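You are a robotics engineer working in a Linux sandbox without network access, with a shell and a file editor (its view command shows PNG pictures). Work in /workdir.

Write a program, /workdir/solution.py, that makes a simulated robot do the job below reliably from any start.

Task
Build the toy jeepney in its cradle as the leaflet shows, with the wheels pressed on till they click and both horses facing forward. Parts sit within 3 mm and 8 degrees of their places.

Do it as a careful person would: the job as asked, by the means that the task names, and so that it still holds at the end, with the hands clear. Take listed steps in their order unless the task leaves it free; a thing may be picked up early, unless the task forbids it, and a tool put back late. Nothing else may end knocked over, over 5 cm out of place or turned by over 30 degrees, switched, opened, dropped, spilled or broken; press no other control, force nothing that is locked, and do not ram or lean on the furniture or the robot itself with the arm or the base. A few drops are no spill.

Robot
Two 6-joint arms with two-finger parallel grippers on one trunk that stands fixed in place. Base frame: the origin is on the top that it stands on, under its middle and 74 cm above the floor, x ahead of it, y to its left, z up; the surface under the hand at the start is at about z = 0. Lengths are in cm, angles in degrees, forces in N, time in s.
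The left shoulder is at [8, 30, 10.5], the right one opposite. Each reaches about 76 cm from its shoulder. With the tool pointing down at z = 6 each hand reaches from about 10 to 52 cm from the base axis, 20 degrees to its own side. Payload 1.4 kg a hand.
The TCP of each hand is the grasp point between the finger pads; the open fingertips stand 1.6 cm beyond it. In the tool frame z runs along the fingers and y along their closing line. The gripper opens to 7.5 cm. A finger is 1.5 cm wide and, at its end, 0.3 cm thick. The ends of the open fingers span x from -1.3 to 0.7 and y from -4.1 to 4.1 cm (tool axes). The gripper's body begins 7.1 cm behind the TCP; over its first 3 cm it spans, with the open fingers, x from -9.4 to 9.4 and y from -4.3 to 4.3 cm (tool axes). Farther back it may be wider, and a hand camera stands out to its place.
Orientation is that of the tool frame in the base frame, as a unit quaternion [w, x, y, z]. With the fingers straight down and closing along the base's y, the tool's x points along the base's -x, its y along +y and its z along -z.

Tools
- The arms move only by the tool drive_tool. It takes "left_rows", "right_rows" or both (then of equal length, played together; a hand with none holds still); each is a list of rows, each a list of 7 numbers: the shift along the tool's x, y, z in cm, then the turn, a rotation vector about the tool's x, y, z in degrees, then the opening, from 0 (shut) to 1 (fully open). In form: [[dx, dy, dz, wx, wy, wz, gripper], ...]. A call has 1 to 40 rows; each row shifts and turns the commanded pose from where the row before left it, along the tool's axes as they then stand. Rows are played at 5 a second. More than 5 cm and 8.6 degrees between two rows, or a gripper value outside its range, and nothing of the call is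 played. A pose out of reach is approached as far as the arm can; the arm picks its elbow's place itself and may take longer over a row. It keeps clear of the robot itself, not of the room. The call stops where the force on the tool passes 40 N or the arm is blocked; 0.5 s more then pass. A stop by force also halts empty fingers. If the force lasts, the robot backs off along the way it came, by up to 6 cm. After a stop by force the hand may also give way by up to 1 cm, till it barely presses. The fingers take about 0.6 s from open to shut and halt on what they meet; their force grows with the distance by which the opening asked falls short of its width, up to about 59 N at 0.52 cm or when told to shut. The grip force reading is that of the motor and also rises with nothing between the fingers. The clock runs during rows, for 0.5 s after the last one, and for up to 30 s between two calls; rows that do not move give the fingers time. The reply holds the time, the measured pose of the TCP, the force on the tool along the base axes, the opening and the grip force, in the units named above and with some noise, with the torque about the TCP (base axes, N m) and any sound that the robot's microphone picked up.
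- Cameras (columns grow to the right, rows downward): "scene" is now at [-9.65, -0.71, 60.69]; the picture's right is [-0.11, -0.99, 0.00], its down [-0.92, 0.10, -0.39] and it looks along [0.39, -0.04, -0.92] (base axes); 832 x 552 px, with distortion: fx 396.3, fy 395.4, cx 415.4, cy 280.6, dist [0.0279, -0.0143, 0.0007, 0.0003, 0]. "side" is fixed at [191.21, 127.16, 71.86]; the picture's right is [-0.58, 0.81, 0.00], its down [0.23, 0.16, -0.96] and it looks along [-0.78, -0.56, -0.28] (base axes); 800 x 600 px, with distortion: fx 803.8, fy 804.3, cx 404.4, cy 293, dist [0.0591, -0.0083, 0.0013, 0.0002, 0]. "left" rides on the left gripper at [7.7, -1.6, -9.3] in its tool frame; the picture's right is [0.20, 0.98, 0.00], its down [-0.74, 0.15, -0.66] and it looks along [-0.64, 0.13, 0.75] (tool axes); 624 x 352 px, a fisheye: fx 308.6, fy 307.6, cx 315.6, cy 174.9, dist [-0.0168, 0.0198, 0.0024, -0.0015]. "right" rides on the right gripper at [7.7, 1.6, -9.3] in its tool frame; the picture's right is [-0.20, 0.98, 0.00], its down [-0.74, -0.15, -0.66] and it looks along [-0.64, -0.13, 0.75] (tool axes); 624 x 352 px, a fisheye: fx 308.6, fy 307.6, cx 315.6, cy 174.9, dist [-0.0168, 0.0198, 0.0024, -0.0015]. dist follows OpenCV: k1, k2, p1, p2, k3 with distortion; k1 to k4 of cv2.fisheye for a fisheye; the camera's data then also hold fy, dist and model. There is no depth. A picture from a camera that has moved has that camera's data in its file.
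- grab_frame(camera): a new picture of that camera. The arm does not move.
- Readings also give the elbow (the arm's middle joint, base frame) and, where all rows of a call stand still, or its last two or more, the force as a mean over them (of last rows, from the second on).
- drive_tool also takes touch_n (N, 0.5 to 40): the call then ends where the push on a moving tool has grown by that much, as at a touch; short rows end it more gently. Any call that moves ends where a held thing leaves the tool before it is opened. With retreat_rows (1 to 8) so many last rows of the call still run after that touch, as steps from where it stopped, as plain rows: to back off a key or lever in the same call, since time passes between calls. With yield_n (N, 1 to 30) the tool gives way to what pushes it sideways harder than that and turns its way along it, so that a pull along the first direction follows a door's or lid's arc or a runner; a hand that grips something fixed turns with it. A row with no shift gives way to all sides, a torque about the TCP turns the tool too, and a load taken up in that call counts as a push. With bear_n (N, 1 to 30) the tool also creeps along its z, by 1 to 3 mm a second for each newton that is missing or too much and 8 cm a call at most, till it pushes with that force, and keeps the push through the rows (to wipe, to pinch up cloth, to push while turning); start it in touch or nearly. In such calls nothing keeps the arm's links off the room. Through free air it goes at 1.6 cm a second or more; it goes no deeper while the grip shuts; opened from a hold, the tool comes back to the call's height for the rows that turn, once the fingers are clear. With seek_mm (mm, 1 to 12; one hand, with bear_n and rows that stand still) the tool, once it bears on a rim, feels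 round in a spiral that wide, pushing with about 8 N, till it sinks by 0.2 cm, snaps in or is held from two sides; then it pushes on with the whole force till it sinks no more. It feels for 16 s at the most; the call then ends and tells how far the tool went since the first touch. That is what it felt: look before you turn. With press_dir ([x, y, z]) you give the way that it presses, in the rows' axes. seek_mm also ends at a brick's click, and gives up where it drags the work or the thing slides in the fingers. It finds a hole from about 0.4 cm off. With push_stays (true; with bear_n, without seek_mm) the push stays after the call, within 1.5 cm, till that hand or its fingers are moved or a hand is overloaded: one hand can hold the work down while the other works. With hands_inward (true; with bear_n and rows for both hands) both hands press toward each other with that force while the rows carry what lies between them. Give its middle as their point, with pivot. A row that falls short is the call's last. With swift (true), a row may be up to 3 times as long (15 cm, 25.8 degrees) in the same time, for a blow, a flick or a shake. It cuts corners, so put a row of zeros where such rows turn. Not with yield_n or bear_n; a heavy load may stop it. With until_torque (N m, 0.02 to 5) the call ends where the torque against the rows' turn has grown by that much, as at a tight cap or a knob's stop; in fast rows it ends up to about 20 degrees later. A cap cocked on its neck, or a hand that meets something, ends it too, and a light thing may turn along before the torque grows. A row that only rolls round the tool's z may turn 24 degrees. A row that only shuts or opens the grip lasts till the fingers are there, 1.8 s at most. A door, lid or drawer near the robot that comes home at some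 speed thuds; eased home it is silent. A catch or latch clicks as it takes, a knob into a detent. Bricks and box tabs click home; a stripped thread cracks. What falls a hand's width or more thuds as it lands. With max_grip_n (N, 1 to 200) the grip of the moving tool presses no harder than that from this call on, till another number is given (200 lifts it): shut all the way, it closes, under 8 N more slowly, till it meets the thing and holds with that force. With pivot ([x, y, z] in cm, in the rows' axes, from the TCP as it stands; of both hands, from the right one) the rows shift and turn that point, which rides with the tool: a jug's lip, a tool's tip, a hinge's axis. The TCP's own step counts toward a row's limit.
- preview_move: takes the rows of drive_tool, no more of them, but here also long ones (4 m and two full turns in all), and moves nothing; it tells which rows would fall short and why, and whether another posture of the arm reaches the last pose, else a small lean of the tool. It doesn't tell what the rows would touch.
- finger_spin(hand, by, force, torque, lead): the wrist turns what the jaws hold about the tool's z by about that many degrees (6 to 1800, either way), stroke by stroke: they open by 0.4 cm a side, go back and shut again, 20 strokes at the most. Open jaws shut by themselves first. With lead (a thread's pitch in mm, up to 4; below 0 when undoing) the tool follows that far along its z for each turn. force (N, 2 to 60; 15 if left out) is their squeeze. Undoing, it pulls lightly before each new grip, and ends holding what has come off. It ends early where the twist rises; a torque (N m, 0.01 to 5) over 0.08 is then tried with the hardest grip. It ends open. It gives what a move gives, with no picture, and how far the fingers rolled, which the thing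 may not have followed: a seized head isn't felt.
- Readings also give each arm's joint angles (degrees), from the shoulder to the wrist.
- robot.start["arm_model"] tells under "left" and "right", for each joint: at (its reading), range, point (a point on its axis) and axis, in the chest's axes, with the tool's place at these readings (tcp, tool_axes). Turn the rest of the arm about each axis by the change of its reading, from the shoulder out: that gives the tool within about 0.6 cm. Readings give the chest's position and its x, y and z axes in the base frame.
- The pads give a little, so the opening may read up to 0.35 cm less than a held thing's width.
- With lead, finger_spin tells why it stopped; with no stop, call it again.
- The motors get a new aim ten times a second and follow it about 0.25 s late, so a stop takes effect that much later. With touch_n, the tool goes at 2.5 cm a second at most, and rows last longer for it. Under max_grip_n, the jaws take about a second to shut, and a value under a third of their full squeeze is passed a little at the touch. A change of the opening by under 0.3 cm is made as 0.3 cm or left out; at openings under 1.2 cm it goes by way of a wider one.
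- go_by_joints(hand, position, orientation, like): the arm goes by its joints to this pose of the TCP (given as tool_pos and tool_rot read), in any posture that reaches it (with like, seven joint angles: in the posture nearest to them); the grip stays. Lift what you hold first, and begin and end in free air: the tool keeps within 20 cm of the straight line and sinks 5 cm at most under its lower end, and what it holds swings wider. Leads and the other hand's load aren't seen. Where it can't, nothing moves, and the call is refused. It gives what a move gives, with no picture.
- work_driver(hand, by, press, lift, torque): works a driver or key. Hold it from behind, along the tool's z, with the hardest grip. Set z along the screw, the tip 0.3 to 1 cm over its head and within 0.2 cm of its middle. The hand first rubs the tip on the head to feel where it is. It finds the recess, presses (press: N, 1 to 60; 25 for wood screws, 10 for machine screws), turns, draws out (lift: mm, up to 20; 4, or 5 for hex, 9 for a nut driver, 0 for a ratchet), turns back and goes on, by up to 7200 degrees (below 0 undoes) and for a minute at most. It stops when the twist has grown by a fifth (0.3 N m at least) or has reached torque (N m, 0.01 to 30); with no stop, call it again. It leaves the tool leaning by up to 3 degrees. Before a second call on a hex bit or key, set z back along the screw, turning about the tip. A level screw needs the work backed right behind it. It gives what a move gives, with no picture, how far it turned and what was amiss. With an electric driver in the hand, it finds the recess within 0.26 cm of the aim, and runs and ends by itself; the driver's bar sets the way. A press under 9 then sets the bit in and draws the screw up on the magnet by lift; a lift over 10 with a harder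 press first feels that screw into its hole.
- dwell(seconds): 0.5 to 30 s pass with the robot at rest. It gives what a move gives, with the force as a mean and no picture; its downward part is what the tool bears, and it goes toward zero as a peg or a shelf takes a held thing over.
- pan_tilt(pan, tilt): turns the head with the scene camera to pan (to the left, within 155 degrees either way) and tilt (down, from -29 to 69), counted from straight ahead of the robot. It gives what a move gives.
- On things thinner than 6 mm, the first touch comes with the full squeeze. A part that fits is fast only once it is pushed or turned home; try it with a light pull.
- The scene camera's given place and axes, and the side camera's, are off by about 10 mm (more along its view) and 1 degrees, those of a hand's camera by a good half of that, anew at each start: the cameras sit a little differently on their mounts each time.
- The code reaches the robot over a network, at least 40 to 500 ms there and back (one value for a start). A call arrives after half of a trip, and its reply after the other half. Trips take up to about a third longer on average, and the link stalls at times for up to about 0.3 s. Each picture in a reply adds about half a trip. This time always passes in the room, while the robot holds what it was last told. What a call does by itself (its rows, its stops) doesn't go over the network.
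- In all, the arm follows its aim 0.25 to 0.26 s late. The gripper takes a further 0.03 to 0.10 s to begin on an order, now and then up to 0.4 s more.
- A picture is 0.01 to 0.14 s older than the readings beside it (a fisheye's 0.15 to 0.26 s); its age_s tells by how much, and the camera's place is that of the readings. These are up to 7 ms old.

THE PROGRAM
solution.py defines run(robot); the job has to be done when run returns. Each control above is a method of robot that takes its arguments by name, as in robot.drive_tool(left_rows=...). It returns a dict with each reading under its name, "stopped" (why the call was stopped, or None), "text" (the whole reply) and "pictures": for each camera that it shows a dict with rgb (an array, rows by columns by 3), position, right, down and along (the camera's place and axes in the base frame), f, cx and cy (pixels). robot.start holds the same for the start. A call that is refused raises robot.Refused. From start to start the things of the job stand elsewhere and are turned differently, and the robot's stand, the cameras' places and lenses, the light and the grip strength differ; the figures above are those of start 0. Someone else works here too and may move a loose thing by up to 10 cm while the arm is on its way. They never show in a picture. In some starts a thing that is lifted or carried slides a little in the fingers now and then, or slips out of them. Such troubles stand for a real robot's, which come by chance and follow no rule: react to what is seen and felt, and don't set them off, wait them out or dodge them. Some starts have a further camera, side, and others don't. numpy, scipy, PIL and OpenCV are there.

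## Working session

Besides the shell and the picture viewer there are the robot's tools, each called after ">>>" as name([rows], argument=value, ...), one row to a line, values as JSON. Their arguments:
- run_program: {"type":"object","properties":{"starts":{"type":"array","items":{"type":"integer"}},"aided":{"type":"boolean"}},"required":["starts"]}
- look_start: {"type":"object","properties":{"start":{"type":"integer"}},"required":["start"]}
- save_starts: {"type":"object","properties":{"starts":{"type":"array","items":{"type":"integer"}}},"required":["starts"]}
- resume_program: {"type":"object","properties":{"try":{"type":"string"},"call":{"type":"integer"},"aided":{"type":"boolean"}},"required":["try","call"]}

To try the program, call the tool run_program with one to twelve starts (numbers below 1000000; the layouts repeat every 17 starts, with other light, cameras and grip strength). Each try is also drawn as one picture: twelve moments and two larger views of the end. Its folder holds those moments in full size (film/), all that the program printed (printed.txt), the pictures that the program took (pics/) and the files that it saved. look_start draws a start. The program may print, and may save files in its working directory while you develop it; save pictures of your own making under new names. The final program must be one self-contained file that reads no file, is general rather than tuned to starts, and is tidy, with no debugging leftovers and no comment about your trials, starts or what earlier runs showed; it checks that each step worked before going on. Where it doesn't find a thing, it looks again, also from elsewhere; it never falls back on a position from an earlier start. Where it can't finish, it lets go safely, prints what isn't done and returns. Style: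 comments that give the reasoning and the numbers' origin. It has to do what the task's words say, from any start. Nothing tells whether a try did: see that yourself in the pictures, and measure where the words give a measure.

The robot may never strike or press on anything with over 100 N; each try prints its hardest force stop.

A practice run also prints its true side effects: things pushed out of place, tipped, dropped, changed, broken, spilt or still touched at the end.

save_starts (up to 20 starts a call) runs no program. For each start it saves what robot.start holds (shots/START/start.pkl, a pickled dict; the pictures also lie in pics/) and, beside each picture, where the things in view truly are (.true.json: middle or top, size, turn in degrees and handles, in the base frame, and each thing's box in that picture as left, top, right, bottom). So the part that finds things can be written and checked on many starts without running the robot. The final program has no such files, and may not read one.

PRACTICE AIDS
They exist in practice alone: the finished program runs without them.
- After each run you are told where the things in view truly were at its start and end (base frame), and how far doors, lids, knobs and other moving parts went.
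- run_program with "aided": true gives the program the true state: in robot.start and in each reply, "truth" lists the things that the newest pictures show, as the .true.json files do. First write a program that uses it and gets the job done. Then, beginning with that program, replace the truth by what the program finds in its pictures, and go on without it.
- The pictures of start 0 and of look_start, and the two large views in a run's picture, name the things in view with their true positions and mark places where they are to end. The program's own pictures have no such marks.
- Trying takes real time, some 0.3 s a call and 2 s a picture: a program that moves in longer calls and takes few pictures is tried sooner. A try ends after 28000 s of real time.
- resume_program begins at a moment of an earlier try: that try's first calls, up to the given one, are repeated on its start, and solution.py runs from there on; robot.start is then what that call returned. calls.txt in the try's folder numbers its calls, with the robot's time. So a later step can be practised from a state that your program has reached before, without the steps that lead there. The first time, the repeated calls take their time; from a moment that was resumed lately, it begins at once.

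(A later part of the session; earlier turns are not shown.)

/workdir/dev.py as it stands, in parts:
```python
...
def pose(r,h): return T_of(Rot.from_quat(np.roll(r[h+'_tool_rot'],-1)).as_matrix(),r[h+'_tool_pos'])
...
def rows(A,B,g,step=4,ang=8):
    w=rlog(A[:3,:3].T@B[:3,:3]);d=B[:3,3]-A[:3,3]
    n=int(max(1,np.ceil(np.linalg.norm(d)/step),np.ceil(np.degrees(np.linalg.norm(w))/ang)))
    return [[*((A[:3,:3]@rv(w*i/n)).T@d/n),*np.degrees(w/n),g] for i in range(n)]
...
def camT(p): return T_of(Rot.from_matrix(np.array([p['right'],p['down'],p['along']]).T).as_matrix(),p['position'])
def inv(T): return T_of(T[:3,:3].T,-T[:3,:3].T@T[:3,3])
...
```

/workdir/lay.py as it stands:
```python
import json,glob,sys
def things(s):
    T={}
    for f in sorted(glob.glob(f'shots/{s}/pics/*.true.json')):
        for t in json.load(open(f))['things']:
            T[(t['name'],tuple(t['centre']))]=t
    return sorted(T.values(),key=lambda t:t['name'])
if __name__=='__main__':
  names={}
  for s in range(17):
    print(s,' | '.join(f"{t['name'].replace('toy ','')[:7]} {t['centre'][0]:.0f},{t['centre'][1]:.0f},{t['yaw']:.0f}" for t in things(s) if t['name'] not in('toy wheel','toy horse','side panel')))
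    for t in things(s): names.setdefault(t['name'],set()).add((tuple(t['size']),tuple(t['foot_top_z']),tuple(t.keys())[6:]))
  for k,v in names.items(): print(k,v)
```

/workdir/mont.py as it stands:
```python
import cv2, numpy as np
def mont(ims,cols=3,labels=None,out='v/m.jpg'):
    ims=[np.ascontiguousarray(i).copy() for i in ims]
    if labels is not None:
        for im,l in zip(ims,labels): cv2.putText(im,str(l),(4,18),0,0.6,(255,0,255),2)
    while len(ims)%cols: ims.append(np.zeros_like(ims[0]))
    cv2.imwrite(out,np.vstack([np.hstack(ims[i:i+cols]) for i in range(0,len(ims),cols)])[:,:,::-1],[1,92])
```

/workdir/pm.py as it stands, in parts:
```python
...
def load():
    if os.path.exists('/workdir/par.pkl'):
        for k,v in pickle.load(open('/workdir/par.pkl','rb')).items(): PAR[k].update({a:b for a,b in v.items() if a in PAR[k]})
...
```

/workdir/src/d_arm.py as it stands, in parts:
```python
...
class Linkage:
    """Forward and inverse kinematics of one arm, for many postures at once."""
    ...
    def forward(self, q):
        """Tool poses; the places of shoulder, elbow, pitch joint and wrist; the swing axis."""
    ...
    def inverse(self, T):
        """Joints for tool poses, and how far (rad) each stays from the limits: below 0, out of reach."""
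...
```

```bash
cd /workdir && python lay.py | head -20; ls v start0/pics shots/13/pics runs/003_start10 runs/004_start10/pics | head -120; cat solution.py; cat kerr.py; cat cal3.py
```

```text
0 jeepney 44,-24,-134 | parts b 37,18,-140 | route s 36,4,-144 | bench 60,13,65 | bench 59,22,-135 | bonnet 40,42,-93 | roof -10,-25,-150 | windscr 41,9,-50
1 jeepney 31,35,0 | jeepney 60,36,-92 | route s 37,26,100 | bench 14,68,-70 | bench 23,74,-66 | bonnet 38,80,34 | roof 44,-5,92 | windscr 33,47,5
2 jeepney 43,13,-45 | parts b 54,31,-134 | route s 45,25,67 | bench 57,12,158 | bench 76,18,-127 | bonnet 75,37,136 | roof 19,-17,-79 | windscr 59,23,-44
3 jeepney 47,17,-45 | parts b 57,28,-145 | route s 34,29,-151 | bench 79,29,-64 | bench 79,48,165 | bonnet 43,56,-21 | roof 26,-17,121 | windscr 60,18,-55
4 jeepney 60,-2,-133 | parts b 31,6,-117 | route s 42,10,-58 | bench 55,24,114 | bench 66,46,149 | bonnet 56,61,63 | roof 16,-8,-51 | windscr 60,31,-45
5 jeepney 61,1,-134 | parts b 23,9,-136 | route s 21,10,-146 | bench 37,60,-164 | bench 68,43,90 | bonnet 77,56,143 | roof 12,-12,21 | windscr 56,24,-48
6 jeepney 36,13,-45 | parts b 45,28,-120 | route s 57,9,118 | bench 71,27,8 | bench 55,50,39 | bonnet 34,51,-78 | roof 4,-12,-141 | windscr 52,20,-30
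7 parts b 32,50,-85 | parts b 26,3,-79 | route s 38,16,64 | bench 43,38,162 | bench 53,59,69 | bonnet 9,59,-122 | roof 43,-21,62 | windscr 42,47,5
8 jeepney 43,13,-45 | parts b 58,23,-134 | route s 14,-10,-122 | bench 68,33,158 | bench 70,48,2 | bonnet 52,54,-52 | roof 21,-24,-36 | windscr 63,14,-44
9 jeepney 63,-2,-137 | parts b 31,9,-116 | route s 16,2,7 | bench 61,49,-24 | bench 54,22,-42 | bonnet 76,41,29 | roof 20,-16,46 | windscr 58,29,-45
10 jeepney 31,35,0 | parts b 34,53,-93 | route s 37,26,-147 | bench 38,67,-3 | bench 40,76,96 | bonnet 21,73,113 | roof 22,-5,132 | windscr 43,50,-3
11 jeepney 59,-4,-134 | parts b 22,7,-151 | route s 36,-5,117 | bench 63,42,-86 | bench 68,57,67 | bonnet 56,64,151 | roof 18,-19,-102 | windscr 58,22,-44
12 jeepney 26,35,0 | jeepney 53,30,-89 | route s 30,5,129 | bench 10,69,137 | bench 21,76,-10 | bonnet 28,64,-171 | roof 15,-3,134 | windscr 35,45,-3
13 jeepney 62,-1,-140 | parts b 50,44,-140 | route s 26,24,152 | bench 66,28,-46 | bench 74,52,-48 | bonnet 62,52,-129 | roof 21,-14,-141 | windscr 54,35,-50
14 jeepney 29,-1,-45 | parts b 46,14,-132 | route s 5,8,6 | bench 42,35,108 | bench 75,18,46 | bonnet 55,38,-130 | roof -9,-22,-127 | windscr 51,6,-42
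15 jeepney 55,1,-140 | parts b 23,5,-132 | route s 22,33,145 | bench 68,42,-179 | bench 29,50,-66 | bonnet 56,61,-76 | roof 15,-13,145 | windscr 57,26,-41
16 jeepney 43,13,-45 | parts b 56,28,-140 | route s 61,9,-35 | bench 61,42,113 | bench 81,31,3 | bonnet 69,52,37 | roof 24,-23,77 | windscr 60,18,-50
jeepney leaflet {((42.0, 19.3, 26.5), (0.0, 26.5), ('box',))}
parts board {((13.0, 25.0, 1.5), (0.0, 1.5), ('box',))}
route sign {((0.7, 5.2, 2.6), (0.0, 2.6), ('box',)), ((0.7, 5.2, 2.6), (0.0, 3.5), ()), ((0.7, 5.2, 2.6), (0.0, 0.7), ('box',)), ((0.7, 5.2, 2.6), (0.0, 2.6), ()), ((0.7, 5.2, 2.6), (0.8, 3.4), ('box',))}
runs/003_start10:
calls.txt
film
film.png
log.pkl
pics
printed.txt
solution.py

runs/004_start10/pics:
000_left.json
000_left.png
000_right.json
000_right.png
000_scene.json
000_scene.png
000_side.json
000_side.png
002_left.json
002_left.png
004_left.json
004_left.png
008_left.json
008_left.png
011_left.json
011_left.png
015_left.json
015_left.png
019_left.json
019_left.png
021_left.json
021_left.png
025_left.json
025_left.png
028_left.json
028_left.png
032_left.json
032_left.png
034_left.json
034_left.png
037_left.json
037_left.png
040_left.json
040_left.png
044_left.json
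044_left.png
048_left.json
048_left.png
051_left.json
051_left.png
055_left.json
055_left.png
059_left.json
059_left.png
061_left.json
061_left.png
063_left.json
063_left.png
067_left.json
067_left.png
069_left.json
069_left.png
073_left.json
073_left.png
076_left.json
076_left.png
078_left.json
078_left.png
081_left.json
081_left.png
083_left.json
083_left.png
086_left.json
086_left.png
088_left.json
088_left.png
090_left.json
090_left.png
094_left.json
094_left.png
097_left.json
097_left.png
101_left.json
101_left.png
105_left.json
105_left.png
107_left.json
107_left.png
111_left.json
111_left.png
114_left.json
114_left.png
118_left.json
118_left.png
120_left.json
120_left.png
123_left.json
123_left.png
125_left.json
125_left.png
128_left.json
128_left.png
132_left.json
132_left.png
135_left.json
135_left.png
139_left.json
139_left.png
141_left.json
141_left.png
145_left.json
145_left.png
148_left.json
148_left.png
152_left.json
152_left.png
155_left.json
155_left.png
157_left.json
157_left.png
import sys; sys.path.insert(0,'/workdir')
from dev import *
def run(robot):
    r=robot.start; K={h:Kin(r['arm_model'][h]) for h in('left','right')}; C={h:pose(r,h) for h in K}; Q={h:K[h].at for h in K}; log=[]
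    def go(h,v,g=1):
        q=Q[h]; n=int(np.abs(v-q).max()/0.3)+2; R=[]
        for t in np.linspace(0,1,n+1)[1:]:
            B=K[h].fk(q+(v-q)*t); R+=rows(C[h],B,g); C[h]=B
        Q[h]=v; R+=[[0,0,0,0,0,0,g]]
        for i in range(0,len(R),40): r=robot.drive_tool(**{h+'_rows':R[i:i+40]})
        if r['stopped']: print(r['stopped'])
        return r
    go('left',np.radians([-78,0,80,50,90,0])); go('left',np.radians([20,-10,80,50,90,0]))
    park=np.radians([-10,-30,100,50,90,0])
    for ql,qr in pickle.load(open('/workdir/path2.pkl','rb')):
        go('right',park); go('left',ql); r=go('right',qr); log.append((r,robot.grab_frame(camera='right'),robot.grab_frame(camera='scene')))
    own=[]
    go('left',np.radians([20,-10,80,50,90,0])); go('right',K['right'].at)
    for g in (1,.6,.3,.1,0):
        r=robot.drive_tool(right_rows=[[0,0,0,0,0,0,g]]*3); own.append((r,robot.grab_frame(camera='right'))); print(r['right_width'],r['right_grip_force'])
    pickle.dump((log,own),open('log.pkl','wb'))
    # small steps
    for d in [.05,.05,.05,.05,.1,.1,-.05,-.05,-.1,-.1,-.1,-.2,.2,.2]:
        a=np.array(r['right_tool_pos']); r=robot.drive_tool(right_rows=[[0,d,0,0,0,0,1]]); print(d,(np.array(r['right_tool_pos'])-a).round(2),end='; ')
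from vis0 import *
import pickle, kin, dev
from scipy.optimize import least_squares
np.set_printoptions(precision=2,suppress=True,linewidth=150)
L=pickle.load(open('runs/004_start10/log.pkl','rb')); TO,TC=pickle.load(open('cal1.pkl','rb'))
d=pickle.load(open('shots/10/start.pkl','rb')); k=kin.Kin(d['arm_model']['left'])
Tr=[dev.pose(r,'left') for r,g in L]; Cr=[dev.camT(g['pictures']['left']) for r,g in L]; Q=[dev.joints(r,'left') for r,g in L]
M=inv(Tr[0])@Cr[0]; print('mount spread',np.std([untwist(inv(M)@inv(a)@b) for a,b in zip(Tr,Cr)],0)*[1,1,1,57,57,57])
print('fk-read',np.std([untwist(inv(k.fk(q))@a) for a,q in zip(Tr,Q)],0)*[1,1,1,57,57,57])
sc=np.array([1,1,1,1/DEG,1/DEG,1/DEG])
E0=np.array([untwist(inv(c@inv(M))@t@inv(M)) for c,t in zip(Cr,TC)])*sc
print('raw (tool frame) mean',E0.mean(0),'sd',E0.std(0))
def feats(i):
    T,P,A=k.fk(Q[i],True); R=T[:3,:3]
    J=np.vstack([R.T@np.cross(A,T[:3,3]-P).T,R.T@A.T])
    com=[(P[1]+P[2])/2,(P[2]+P[3])/2,P[4],apply(T,[1,0,-9])]; m=[1.3,1.0,.7,.8]; first=[1,2,3,5]
    tau=np.array([sum(mm*A[j]@np.cross(c-P[j],-UP) for c,mm,f in zip(com,m,first) if f>=j) for j in range(6)])*.098
    dq=np.sign(Q[i]-Q[i-1]) if i else np.zeros(6)
    G=np.vstack([np.zeros((3,3)),np.eye(3)])
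    return dict(mount=np.eye(6),zero=J,sag=J*tau,play=J*np.tanh(tau/.05),dirn=J*dq,ecc=np.c_[J*np.sin(Q[i]),J*np.cos(Q[i])],base=np.block([[R.T,np.cross(np.eye(3),T[:3,3]).dot(R).T],[np.zeros((3,3)),R.T]]))
F=[feats(i) for i in range(len(L))]
for use in [['mount'],['mount','zero'],['mount','zero','sag'],['mount','zero','sag','base'],['mount','zero','sag','play'],['mount','zero','sag','dirn'],['mount','zero','sag','ecc'],['mount','zero','sag','play','dirn','ecc','base']]:
    w=np.array([1,1,1,.3,.3,.3]); A=np.vstack([np.hstack([f[u] for u in use])*sc[:,None]*w[:,None] for f in F]); y=(E0*w).ravel(); W=np.ones(len(y))
    for _ in range(5):
        x=np.linalg.solve((A.T*W)@A+np.eye(A.shape[1])*.02,A.T@(W*y)); r=(y-A@x); W=1/(1+(r/.2)**2)
    r=r.reshape(-1,6)/w; print(use,np.median(np.abs(r),0)*1.48); o=0
    if len(use)in(3,4,7):
      for u in use: n=F[0][u].shape[1]; print('    ',u,x[o:o+n]*(sc if u in('mount','base') else 1/DEG)); o+=n
from vis0 import *
import pickle,dev,os
from mont import mont
log,own=pickle.load(open('runs/005_start10/log.pkl','rb'))
P=dict(z0=1.6,z1=-.3,z2=-4.0,z3=-5.3,f0=.55,f1=.65,f2=.8,f3=.8,b0=-.95,b1=-2.6,b2=-6.5,b3=-7.7,o0=.25,o1=.6,o2=2.2,o3=2.2,q0=.25,q1=.5,q2=2.2,q3=2.2,i1=0,i2=.2,i3=.2)
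def finger(p,g):
    R=[[(p[f'f{k}'],g*p.get(f'i{k}',0)),(p[f'f{k}'],g*p[f'o{k}']),(p[f'b{k}'],g*p[f'o{k}']),(p[f'b{k}'],g*p.get(f'i{k}',0))] for k in range(4)]
    return [prism(R[k],2,p[f'z{k}'],p[f'z{k+1}'],FINGER,R[k+1]) for k in range(3)]
def fs(p,w): return Shape([(a+[0,g*w/2,0],b+[0,g*w/2,0],c,s) for g in(-1,1) for a,b,c,s in finger(p,g)])
class V2(View):
    def __init__(s,p):
        View.__init__(s,p); d=np.clip((150-s.im.max(2))/50,0,1); s.like[...,FINGER]=d; s.like[...,TABLE]=1-d*.8
groups=[]
for s in range(17):
    d=pickle.load(open(f'shots/{s}/start.pkl','rb'))
    for h in('left','right'):
        v=V2(d['pictures'][h]); groups.append([inv(v.T)@dev.pose(d,h),[(v,d[h+'_width'])],h])
v=V2(own[0][1]['pictures']['right']); groups.append([inv(v.T)@dev.pose(own[0][0],'right'),[(V2(g['pictures']['right']),r['right_width']) for r,g in own],'right'])
NO=len(groups)
for r,g,_ in log:
    v=V2(g['pictures']['right']); groups.append([inv(v.T)@dev.pose(r,'left'),[(v,7.5)],'x'])
T0=[g[0].copy() for g in groups]
def coarse(g):
    v,w=g[1][0]; rng=np.random.default_rng(0); keep=v.like
    for blur,off,sg in((6,6,1),(2,3,.3)):
        s=samples([(fs(P,w),g[0])],v,0,5); m=(s.col[0]!=s.col[1])&(s.P[:,2]>-4.5); J=jac(v,apply(g[0],s.P[m]))[...,:3]; v.like=cv2.GaussianBlur(keep,(0,0),blur)
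        mu=np.zeros(3); C=np.eye(3)*(sg*.8)**2
        for it in range(8):
            X=rng.multivariate_normal(mu,C,300); px=s.px[m]+np.einsum('nak,xk->xna',J,X)
            f=(like(v,px-off*s.n[m],s.col[0][m])*like(v,px+off*s.n[m],s.col[1][m])).mean(1)
            b=X[np.argsort(-f)[:30]]; mu=b.mean(0); C=.7*np.cov(b.T)+.3*C
        g[0]=shift(mu)@g[0]
    v.like=keep
def bundle(R):
    K=list(P); n=len(K)+6*len(groups); rows=[]; dS={}
    for gi,(T,vs,h) in enumerate(groups):
        for v,w in vs:
            sh=fs(P,w); s=samples([(sh,T)],v,0,3); r,wt=measure(v,s,s.px,R); wt=wt*np.where(s.crease,.2,1)*(s.P[:,2]>-5.2)*(8 if gi>=NO-1 else 1)
            if not dS:
                for a in K: s2=fs({**P,a:P[a]+.01},w); dS[a]=((s2.a-sh.a)*100,(s2.b-sh.b)*100)
            Jc=np.einsum('na,nak->nk',s.n,jac(v,apply(T,s.P))); Jo=Jc[:,:3]@T[:3,:3]
            Jp=np.array([(Jo*(da[s.e]*(1-s.t[:,None])+db[s.e]*s.t[:,None])).sum(1) for da,db in dS.values()]).T
            rows.append((np.r_[np.arange(len(K)),len(K)+6*gi+np.arange(6)],np.c_[Jp,Jc],r,wt))
    d=np.zeros(n)
    for it in range(5):
        H=np.zeros((n,n)); b=np.zeros(n)
        for ix,J,r,w in rows:
            W=w/(1+((r-J@d[ix])/(R/3))**2)**2; H[np.ix_(ix,ix)]+=(J.T*W)@J; b[ix]+=J.T@(W*r)
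        lam=np.r_[np.full(len(K),300.),np.tile([60,60,60,3e5,3e5,3e5],NO),np.tile([30,30,30,3e4,3e4,3e4],len(groups)-NO)]
        for gi,g in enumerate(groups): o=len(K)+6*gi; b[o:o+6]+=lam[o:o+6]*untwist(T0[gi]@inv(g[0]))
        for a in('z0','z3'): lam[K.index(a)]=1e9
        d=np.linalg.solve(H+np.diag(lam),b)
    for a,x in zip(K,d): P[a]+=x
    for gi,g in enumerate(groups): g[0]=twist(d[len(K)+6*gi:][:6])@g[0]
for g in groups: coarse(g)
for R in (12,12,8,8,6): bundle(R)
for g in groups: coarse(g)
for R in (8,6,6,4,4,3,3,3,3): bundle(R)
print({a:round(b,2) for a,b in P.items()}); np.set_printoptions(precision=2,suppress=True)
E=np.array([untwist(inv(g[0])@t) for g,t in zip(groups[:NO],T0)]); print(E.mean(0),E.std(0),E[20])
pickle.dump((P,[g[0] for g in groups]),open('cal3.pkl','wb'))
def dr(gi,k=0,crop=(60,100,440,250)):
    T,vs,h=groups[gi]; return draw(vs[k][0],[(fs(P,vs[k][1]),T)],None,2,.5,crop)
mont([dr(NO-1,0),dr(NO-1,3),dr(4),dr(NO,0,(100,0,440,250)),dr(NO+1,0,(100,0,440,250)),dr(NO+2,0,(100,0,440,250))],2)
```

View /workdir/start0/pics/000_scene.png

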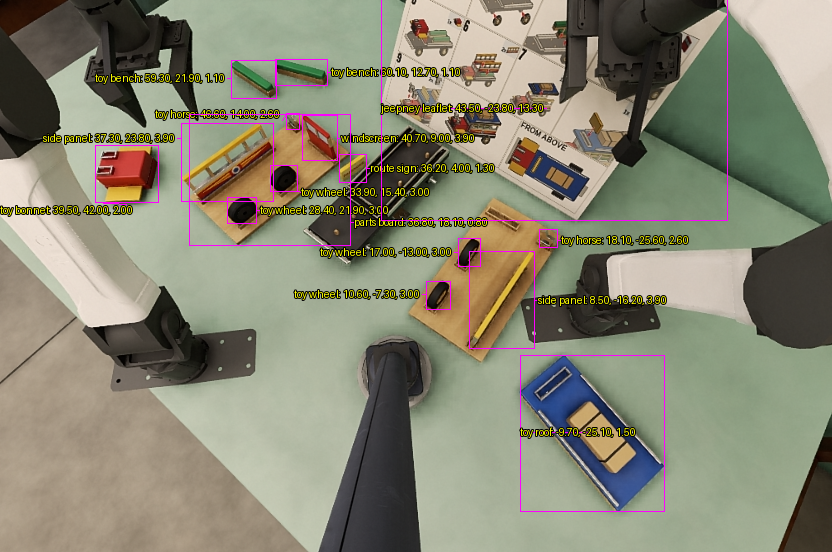

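View /workdir/runs/004_start10/film.png

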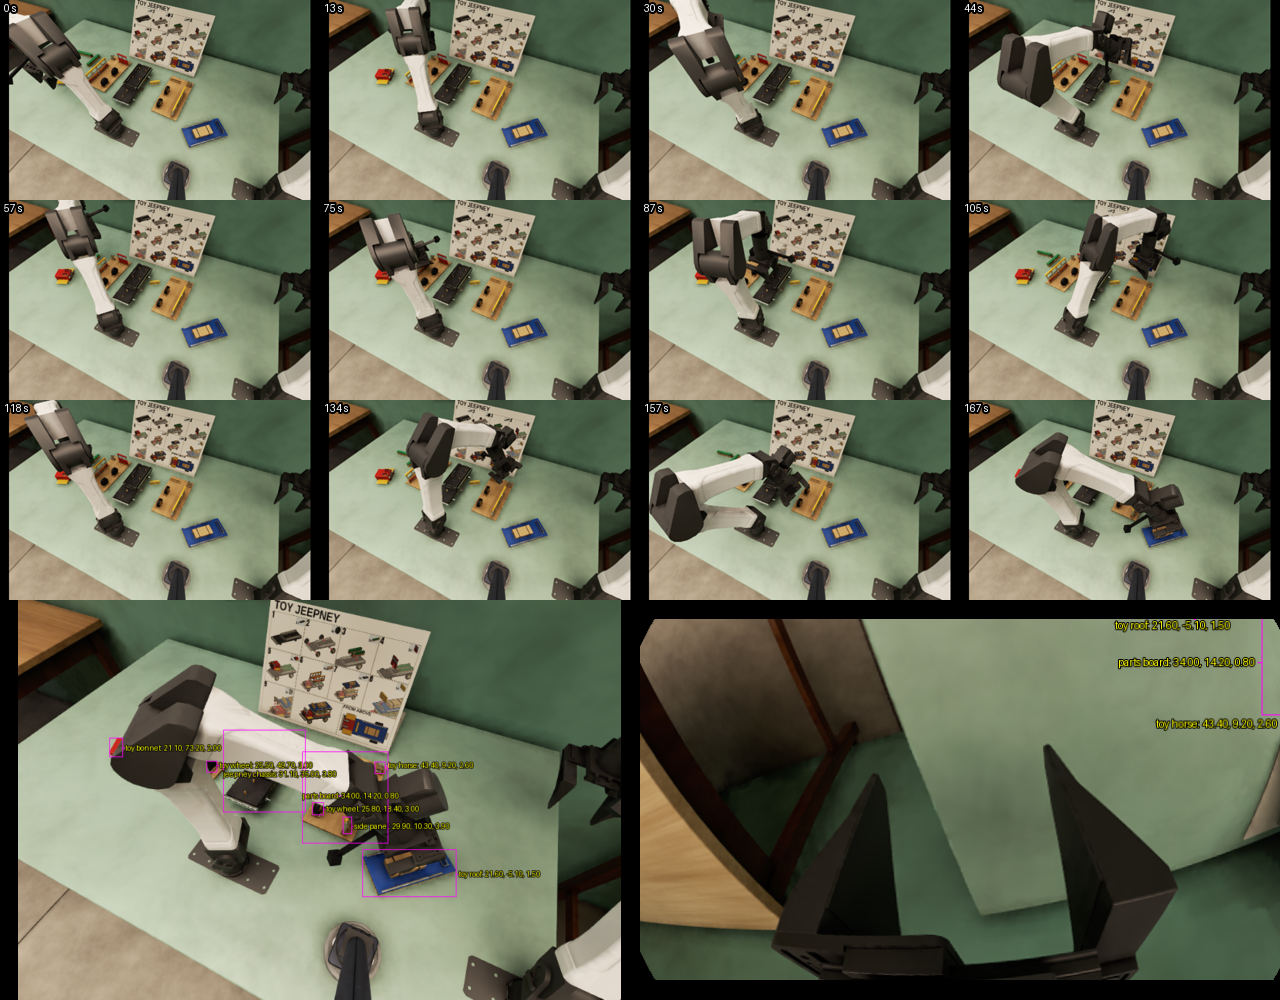

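```bash
cd /workdir && cat mont.py rect.py && python -c "
import pickle,numpy as np
from mont import mont
L=pickle.load(open('runs/004_start10/log.pkl','rb'))
I=[0,4,8,14,20,24,29,34,39,44,48,50]
mont([L[i][1]['pictures']['left']['rgb'] for i in I],3,I)
d=pickle.load(open('shots/13/start.pkl','rb'))
print(d.keys()); print(d['arm_model']['left']); print(d['text'][:1500])
"; ls runs/003_start10/pics
```

```text
import cv2, numpy as np
def mont(ims,cols=3,labels=None,out='v/m.jpg'):
    ims=[np.ascontiguousarray(i).copy() for i in ims]
    if labels is not None:
        for im,l in zip(ims,labels): cv2.putText(im,str(l),(4,18),0,0.6,(255,0,255),2)
    while len(ims)%cols: ims.append(np.zeros_like(ims[0]))
    cv2.imwrite(out,np.vstack([np.hstack(ims[i:i+cols]) for i in range(0,len(ims),cols)])[:,:,::-1],[1,92])
from dev import *
from mont import *
from lay import things
def proj(p,Pc):
    r=np.hypot(Pc[...,0],Pc[...,1])+1e-9; th=np.arctan2(r,Pc[...,2]); k=p['dist']; t2=th*th
    d=th*(1+t2*(k[0]+t2*(k[1]+t2*(k[2]+t2*k[3]))))/r
    return np.stack([p['f']*d*Pc[...,0]+p['cx'],p['fy']*d*Pc[...,1]+p['cy']],-1)
def rect(p,Tc,To,ax,val,u,v,s=30,gam=0.7,grid=1):
    # plane ax=val in object frame To; u,v ranges for the two other axes (v drawn upward)
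    a,b=[i for i in range(3) if i!=ax]
    U,V=np.meshgrid(np.arange(u[0],u[1],1/s),np.arange(v[1],v[0],-1/s))
    P=np.zeros(U.shape+(3,));P[...,ax]=val;P[...,a]=U;P[...,b]=V
    px=proj(p,xf(inv(Tc)@To,P)).astype(np.float32)
    im=cv2.remap((255*(p['rgb']/255.)**gam).astype(np.uint8),px[...,0],px[...,1],cv2.INTER_CUBIC)
    for x in range(int(np.ceil(u[0])),int(u[1])+1,grid):
        for y in range(int(np.ceil(v[0])),int(v[1])+1,grid):
            c=(int(round((x-u[0])*s)),int(round((v[1]-y)*s)))
            cv2.drawMarker(im,c,(255,0,255) if x%5==0 or y%5==0 else (0,255,255),0,5)
            if y==int(np.ceil(v[0])): cv2.putText(im,str(x),(c[0]-6,im.shape[0]-3),0,.4,(0,0,255))
            if x==int(np.ceil(u[0])): cv2.putText(im,str(y),(1,c[1]+4),0,.4,(0,0,255))
    return im
def Tz(x,y,yaw,z=0): return T_of(rv([0,0,np.radians(yaw)]),[x,y,z])
dict_keys(['stopped', 'text', 'clock', 'left_tool_pos', 'left_tool_rot', 'left_ft_force', 'left_torque', 'left_width', 'left_grip_force', 'left_joint angles', 'left_elbow', 'right_tool_pos', 'right_tool_rot', 'right_ft_force', 'right_torque', 'right_width', 'right_grip_force', 'right_joint angles', 'right_elbow', 'chest position', 'chest axes', 'pictures', 'arm_model'])
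{'at': [-59.01, 1.23, 0.0, 101.86, 76.67, 90.45, -58.71], 'range': [[-148.0, 173.0], [-88.0, 118.0], [0.0, 0.0], [2.0, 175.0], [-88.0, 88.0], [2.0, 178.0], [-118.0, 118.0]], 'point': [[6.0, 30.0, -4.09], [7.03, 31.71, 0.0], [7.03, 31.71, 0.0], [7.32, 32.2, 26.4], [20.31, 53.82, 26.69], [22.36, 57.23, 19.31], [20.31, 53.87, 15.76]], 'axis': [[0.0, 0.0, -1.0], [-0.8573, 0.5148, 0.0], [0.0, 0.0, 0.0], [-0.8573, 0.5148, 0.0], [-0.8573, 0.5148, 0.0], [0.5148, 0.8573, 0.0042], [0.0045, -0.0076, 1.0]], 'slides': [False, False, False, False, False, False, False], 'tcp': [15.85, 53.95, 2.68], 'tool_axes': [[-1.0, -0.0053, 0.0045], [-0.0053, 1.0, 0.0076], [-0.0045, 0.0076, -1.0]]}
clock: 0.0
left_tool_pos: [15.84, 53.95, 13.18]
left_tool_rot: [-0.003, -0.003, 1.0, 0.004]
left_ft_force: [-0.1, 0.8, 0.3]
left_torque: [0.02, 0.03, -0.04]
left_width: 7.5
left_grip_force: 0.1
left_joint angles: [-59.0, 1.2, 0.0, 101.9, 76.7, 90.4, -58.7]
left_elbow: [7.31, 32.19, 36.91]
right_tool_pos: [30.78, -29.73, 13.08]
right_tool_rot: [0.003, 0.002, 1.0, 0.003]
right_ft_force: [-0.9, 0.5, 0.4]
right_torque: [0.0, 0.02, -0.03]
right_width: 7.5
right_grip_force: 0.0
right_joint angles: [0.3, 4.0, 0.0, 99.1, 76.6, 89.7, 0.5]
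right_elbow: [9.79, -30.01, 36.79]
chest position: [0.0, 0.0, 10.51]
chest axes: [[1.0, 0.0, 0.0], [0.0, 1.0, 0.0], [0.0, 0.0, 1.0]]
000_left.json
000_left.png
000_right.json
000_right.png
000_scene.json
000_scene.png
000_side.json
000_side.png
006_left.json
006_left.png
008_left.json
008_left.png
010_left.json
010_left.png
013_left.json
013_left.png
015_left.json
015_left.png
017_left.json
017_left.png
020_left.json
020_left.png
022_left.json
022_left.png
024_left.json
024_left.png
027_left.json
027_left.png
029_left.json
029_left.png
```

View /workdir/v/m.jpg

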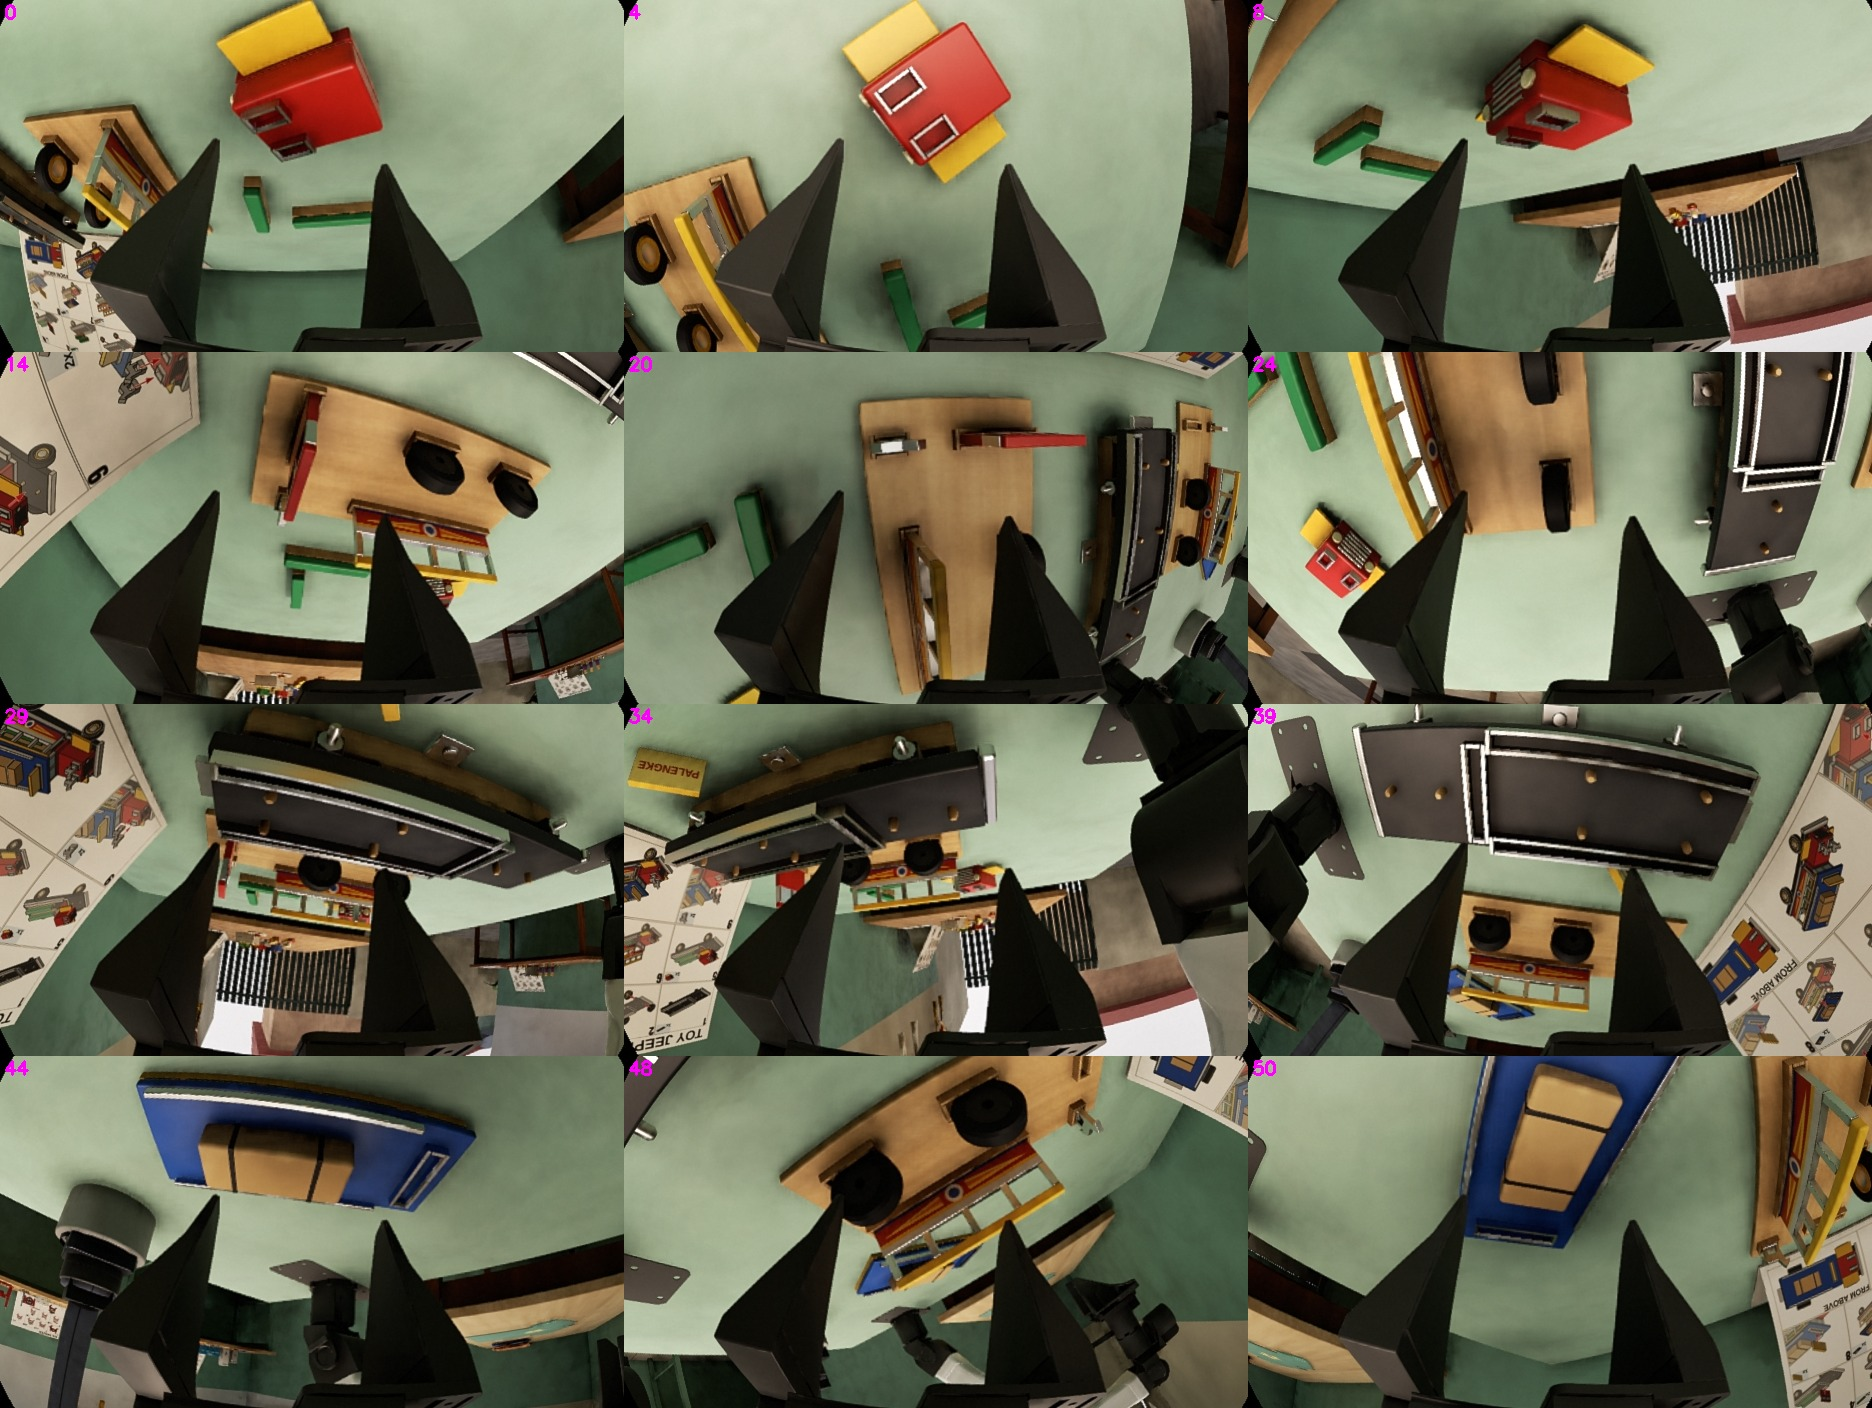

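```bash
cd /workdir && cat > t4.py <<'E'
import pickle
for f in ('a_geom','b_kit','d_arm'): exec(open(f'src/{f}.py').read())
import dev
np.set_printoptions(precision=2,suppress=True,linewidth=150)
d=pickle.load(open('shots/13/start.pkl','rb'))
print({k:v for k,v in d['pictures']['left'].items() if k!='rgb'})
for h in ('left','right'):
    K=Linkage(d['arm_model'][h]); print(K.low/DEG,K.high/DEG)
    M=inv(dev.pose(d,h))@dev.camT(d['pictures'][h]); print(M)
    rng=np.random.default_rng(0)
    q=rng.uniform(K.low+.1,K.high-.1,(1500000,6)); q[:,0]=0; q[:,1]=rng.uniform(-.8,.5,len(q)); q[:,2]=rng.uniform(.6,2,len(q)); q[:,3]=rng.uniform(.5,1.45,len(q))
    T,J,_=K.forward(q); C=T@M
    pts=np.array([[0,0,1.6],[-9,4,-7],[-9,-4,-7],[9,0,-10]]); P=np.einsum('nij,kj->nki',T[:,:3,:3],pts)+T[:,None,:3,3]-K.foot
    ok=(P[...,2].min(1)>29)&(np.hypot(P[...,0],P[...,1]).max(1)<43)&(C[:,2,3]<46)
    q,C=q[ok],C[ok]
    # wanted: points r=12,40,78 on a radial line appear on picture row ~ 120
    best=[]
    for off in (0,):
        G=K.foot+np.array([[10,0,0],[40,0,0],[80,0,0]]); Pc=np.einsum('nji,nkj->nki',C[:,:3,:3],G[None]-C[:,None,:3,3])
        r=np.hypot(Pc[...,0],Pc[...,1]); px=308*np.arctan2(r,Pc[...,2])[...,None]*Pc[...,:2]/r[...,None]+[315,175]
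        c=((px[...,1]-120)**2).sum(1)+(px[:,0,0]+px[:,2,0]-630)**2/4+ (q[:,4]*20)**2
        for sg in (1,-1):
          for i in np.argsort(c+1e6*(np.sign(q[:,5])!=sg))[:3]: print(h,q[i]/DEG,C[i,:3,3]-K.foot,px[i].ravel())
E
python t4.py
```

```text
{'position': array([ 8.16, 52.29, 22.53]), 'right': array([-0.21,  0.98,  0.01]), 'down': array([0.74, 0.15, 0.65]), 'along': array([ 0.64,  0.14, -0.76]), 'f': 308.6, 'cx': 315.6, 'cy': 174.9, 'fy': 307.6, 'dist': array([-0.02,  0.02,  0.  , -0.  ]), 'model': 'fisheye', 'age_s': 0.193}
[-173.  -88.    2.  -88.  -88. -118.] [148. 118. 175.  88.  88. 118.]
[[ 0.2  -0.74 -0.64  7.75]
 [ 0.98  0.15  0.13 -1.54]
 [ 0.   -0.66  0.75 -9.32]
 [ 0.    0.    0.    1.  ]]
left [  0.   -11.26  79.98  82.55  12.61  99.01] [23.54 13.55 40.65] [ 68.24 150.77 273.81 113.29 445.32  97.92]
left [ 0.   -6.47 76.35 82.36 11.64 99.49] [26.03 13.47 40.32] [ 58.13 150.85 265.11 110.53 446.41  93.68]
left [  0.   -30.8   97.82  79.52  19.19  92.8 ] [13.58 13.94 39.16] [ 90.04 161.79 290.5  144.05 427.78 137.37]
left [  0.   -28.67  92.2   80.9  -13.28 -68.47] [ 12.99 -13.23  38.6 ] [547.55 128.67 344.24 107.41 207.9  104.69]
left [  0.   -38.75  97.    83.03 -10.7  -72.22] [  9.12 -13.19  38.04] [522.38 126.49 328.14  91.91 203.79  81.88]
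left [  0.   -18.1   85.92  80.03 -12.56 -72.57] [ 18.72 -13.36  39.15] [559.12 141.79 349.44 109.2  193.88  99.35]
[-148.  -88.    2.  -88.  -88. -118.] [173. 118. 175.  88.  88. 118.]
[[-0.2  -0.74 -0.64  7.72]
 [ 0.98 -0.15 -0.13  1.61]
 [ 0.   -0.66  0.75 -9.43]
 [ 0.    0.    0.    1.  ]]
right [  0.   -27.2   92.08  82.94  18.44  69.54] [12.83 13.59 39.5 ] [102.56 154.02 300.89 138.62 435.96 134.16]
right [  0.   -41.18  99.01  81.02  15.43  70.83] [ 7.64 13.47 38.47] [101.54 146.34 289.35 116.47 408.79 105.68]
right [  0.   -29.5   90.91  82.22  13.41  77.74] [13.69 13.53 40.55] [103.57 156.73 296.2  110.72 433.16  89.38]
right [   0.    -39.27   98.9    83.03  -13.37 -102.57] [ 11.28 -13.52  39.94] [510.18 158.71 321.56 109.17 192.56  85.6 ]
right [  0.   -21.72  89.33  82.28 -17.67 -98.85] [ 18.14 -13.84  40.92] [534.11 169.42 334.31 138.32 183.   122.38]
right [  0.   -32.69  93.41  82.94 -12.9  -92.  ] [ 12.16 -13.48  39.81] [544.19 126.28 347.46 104.59 213.52 101.34]
```

```bash
cd /workdir && cat > solution.py <<'E'
import pickle
for f in ('a_geom','b_kit','d_arm'): exec(open(f'/workdir/src/{f}.py').read())
import sys; sys.path.insert(0,'/workdir')
import dev
def run(robot):
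    r=robot.start; K={h:Linkage(r['arm_model'][h]) for h in('left','right')}; C={h:dev.pose(r,h) for h in K}; Q={h:K[h].inverse(C[h])[0][0] for h in K}; log=[]
    def path(h,v,g):
        q=Q[h]; n=int(np.abs(v-q).max()/0.4)+2; R=[]
        for t in np.linspace(0,1,n+1)[1:]:
            B=K[h].forward(q+(v-q)*t)[0][0]; R+=dev.rows(C[h],B,g,4.5,8.3); C[h]=B
        Q[h]=v; return R
    def go(h,vs,g=1):
        R=sum([path(h,v,g) for v in vs],[])+[[0,0,0,0,0,0,g]]
        for i in range(0,len(R),40):
            r=robot.drive_tool(**{h+'_rows':R[i:i+40]})
            if r['stopped']: print(r['stopped'])
        return r
    for h in ('right','left'): go(h,[np.r_[Q[h][0],np.radians([-20,85,78,0]),Q[h][5]]])
    S=np.array([100,78,56,34,12,-10,-32,-54,-72])
    for i,s in enumerate(S):
        r=go('left',[np.radians([s,-18,84,80,10,95])],1 if i<4 else .15); log.append(('left',r,robot.grab_frame(camera='left')))
    go('left',[np.radians([0,-18,84,80,10,95])])
    for i,s in enumerate([-10,20,50]):
        r=go('right',[np.radians([s,-35,95,82,-10,-95])],.15); log.append(('right',r,robot.grab_frame(camera='right')))
    for i,s in enumerate([-60,-100,-135]):
        r=go('right',[np.radians([s,-50,105,82,10,85])],1); log.append(('right',r,robot.grab_frame(camera='right')))
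    pickle.dump((robot.start['arm_model'],log),open('log.pkl','wb'))
E
```

```text
(no output)
```

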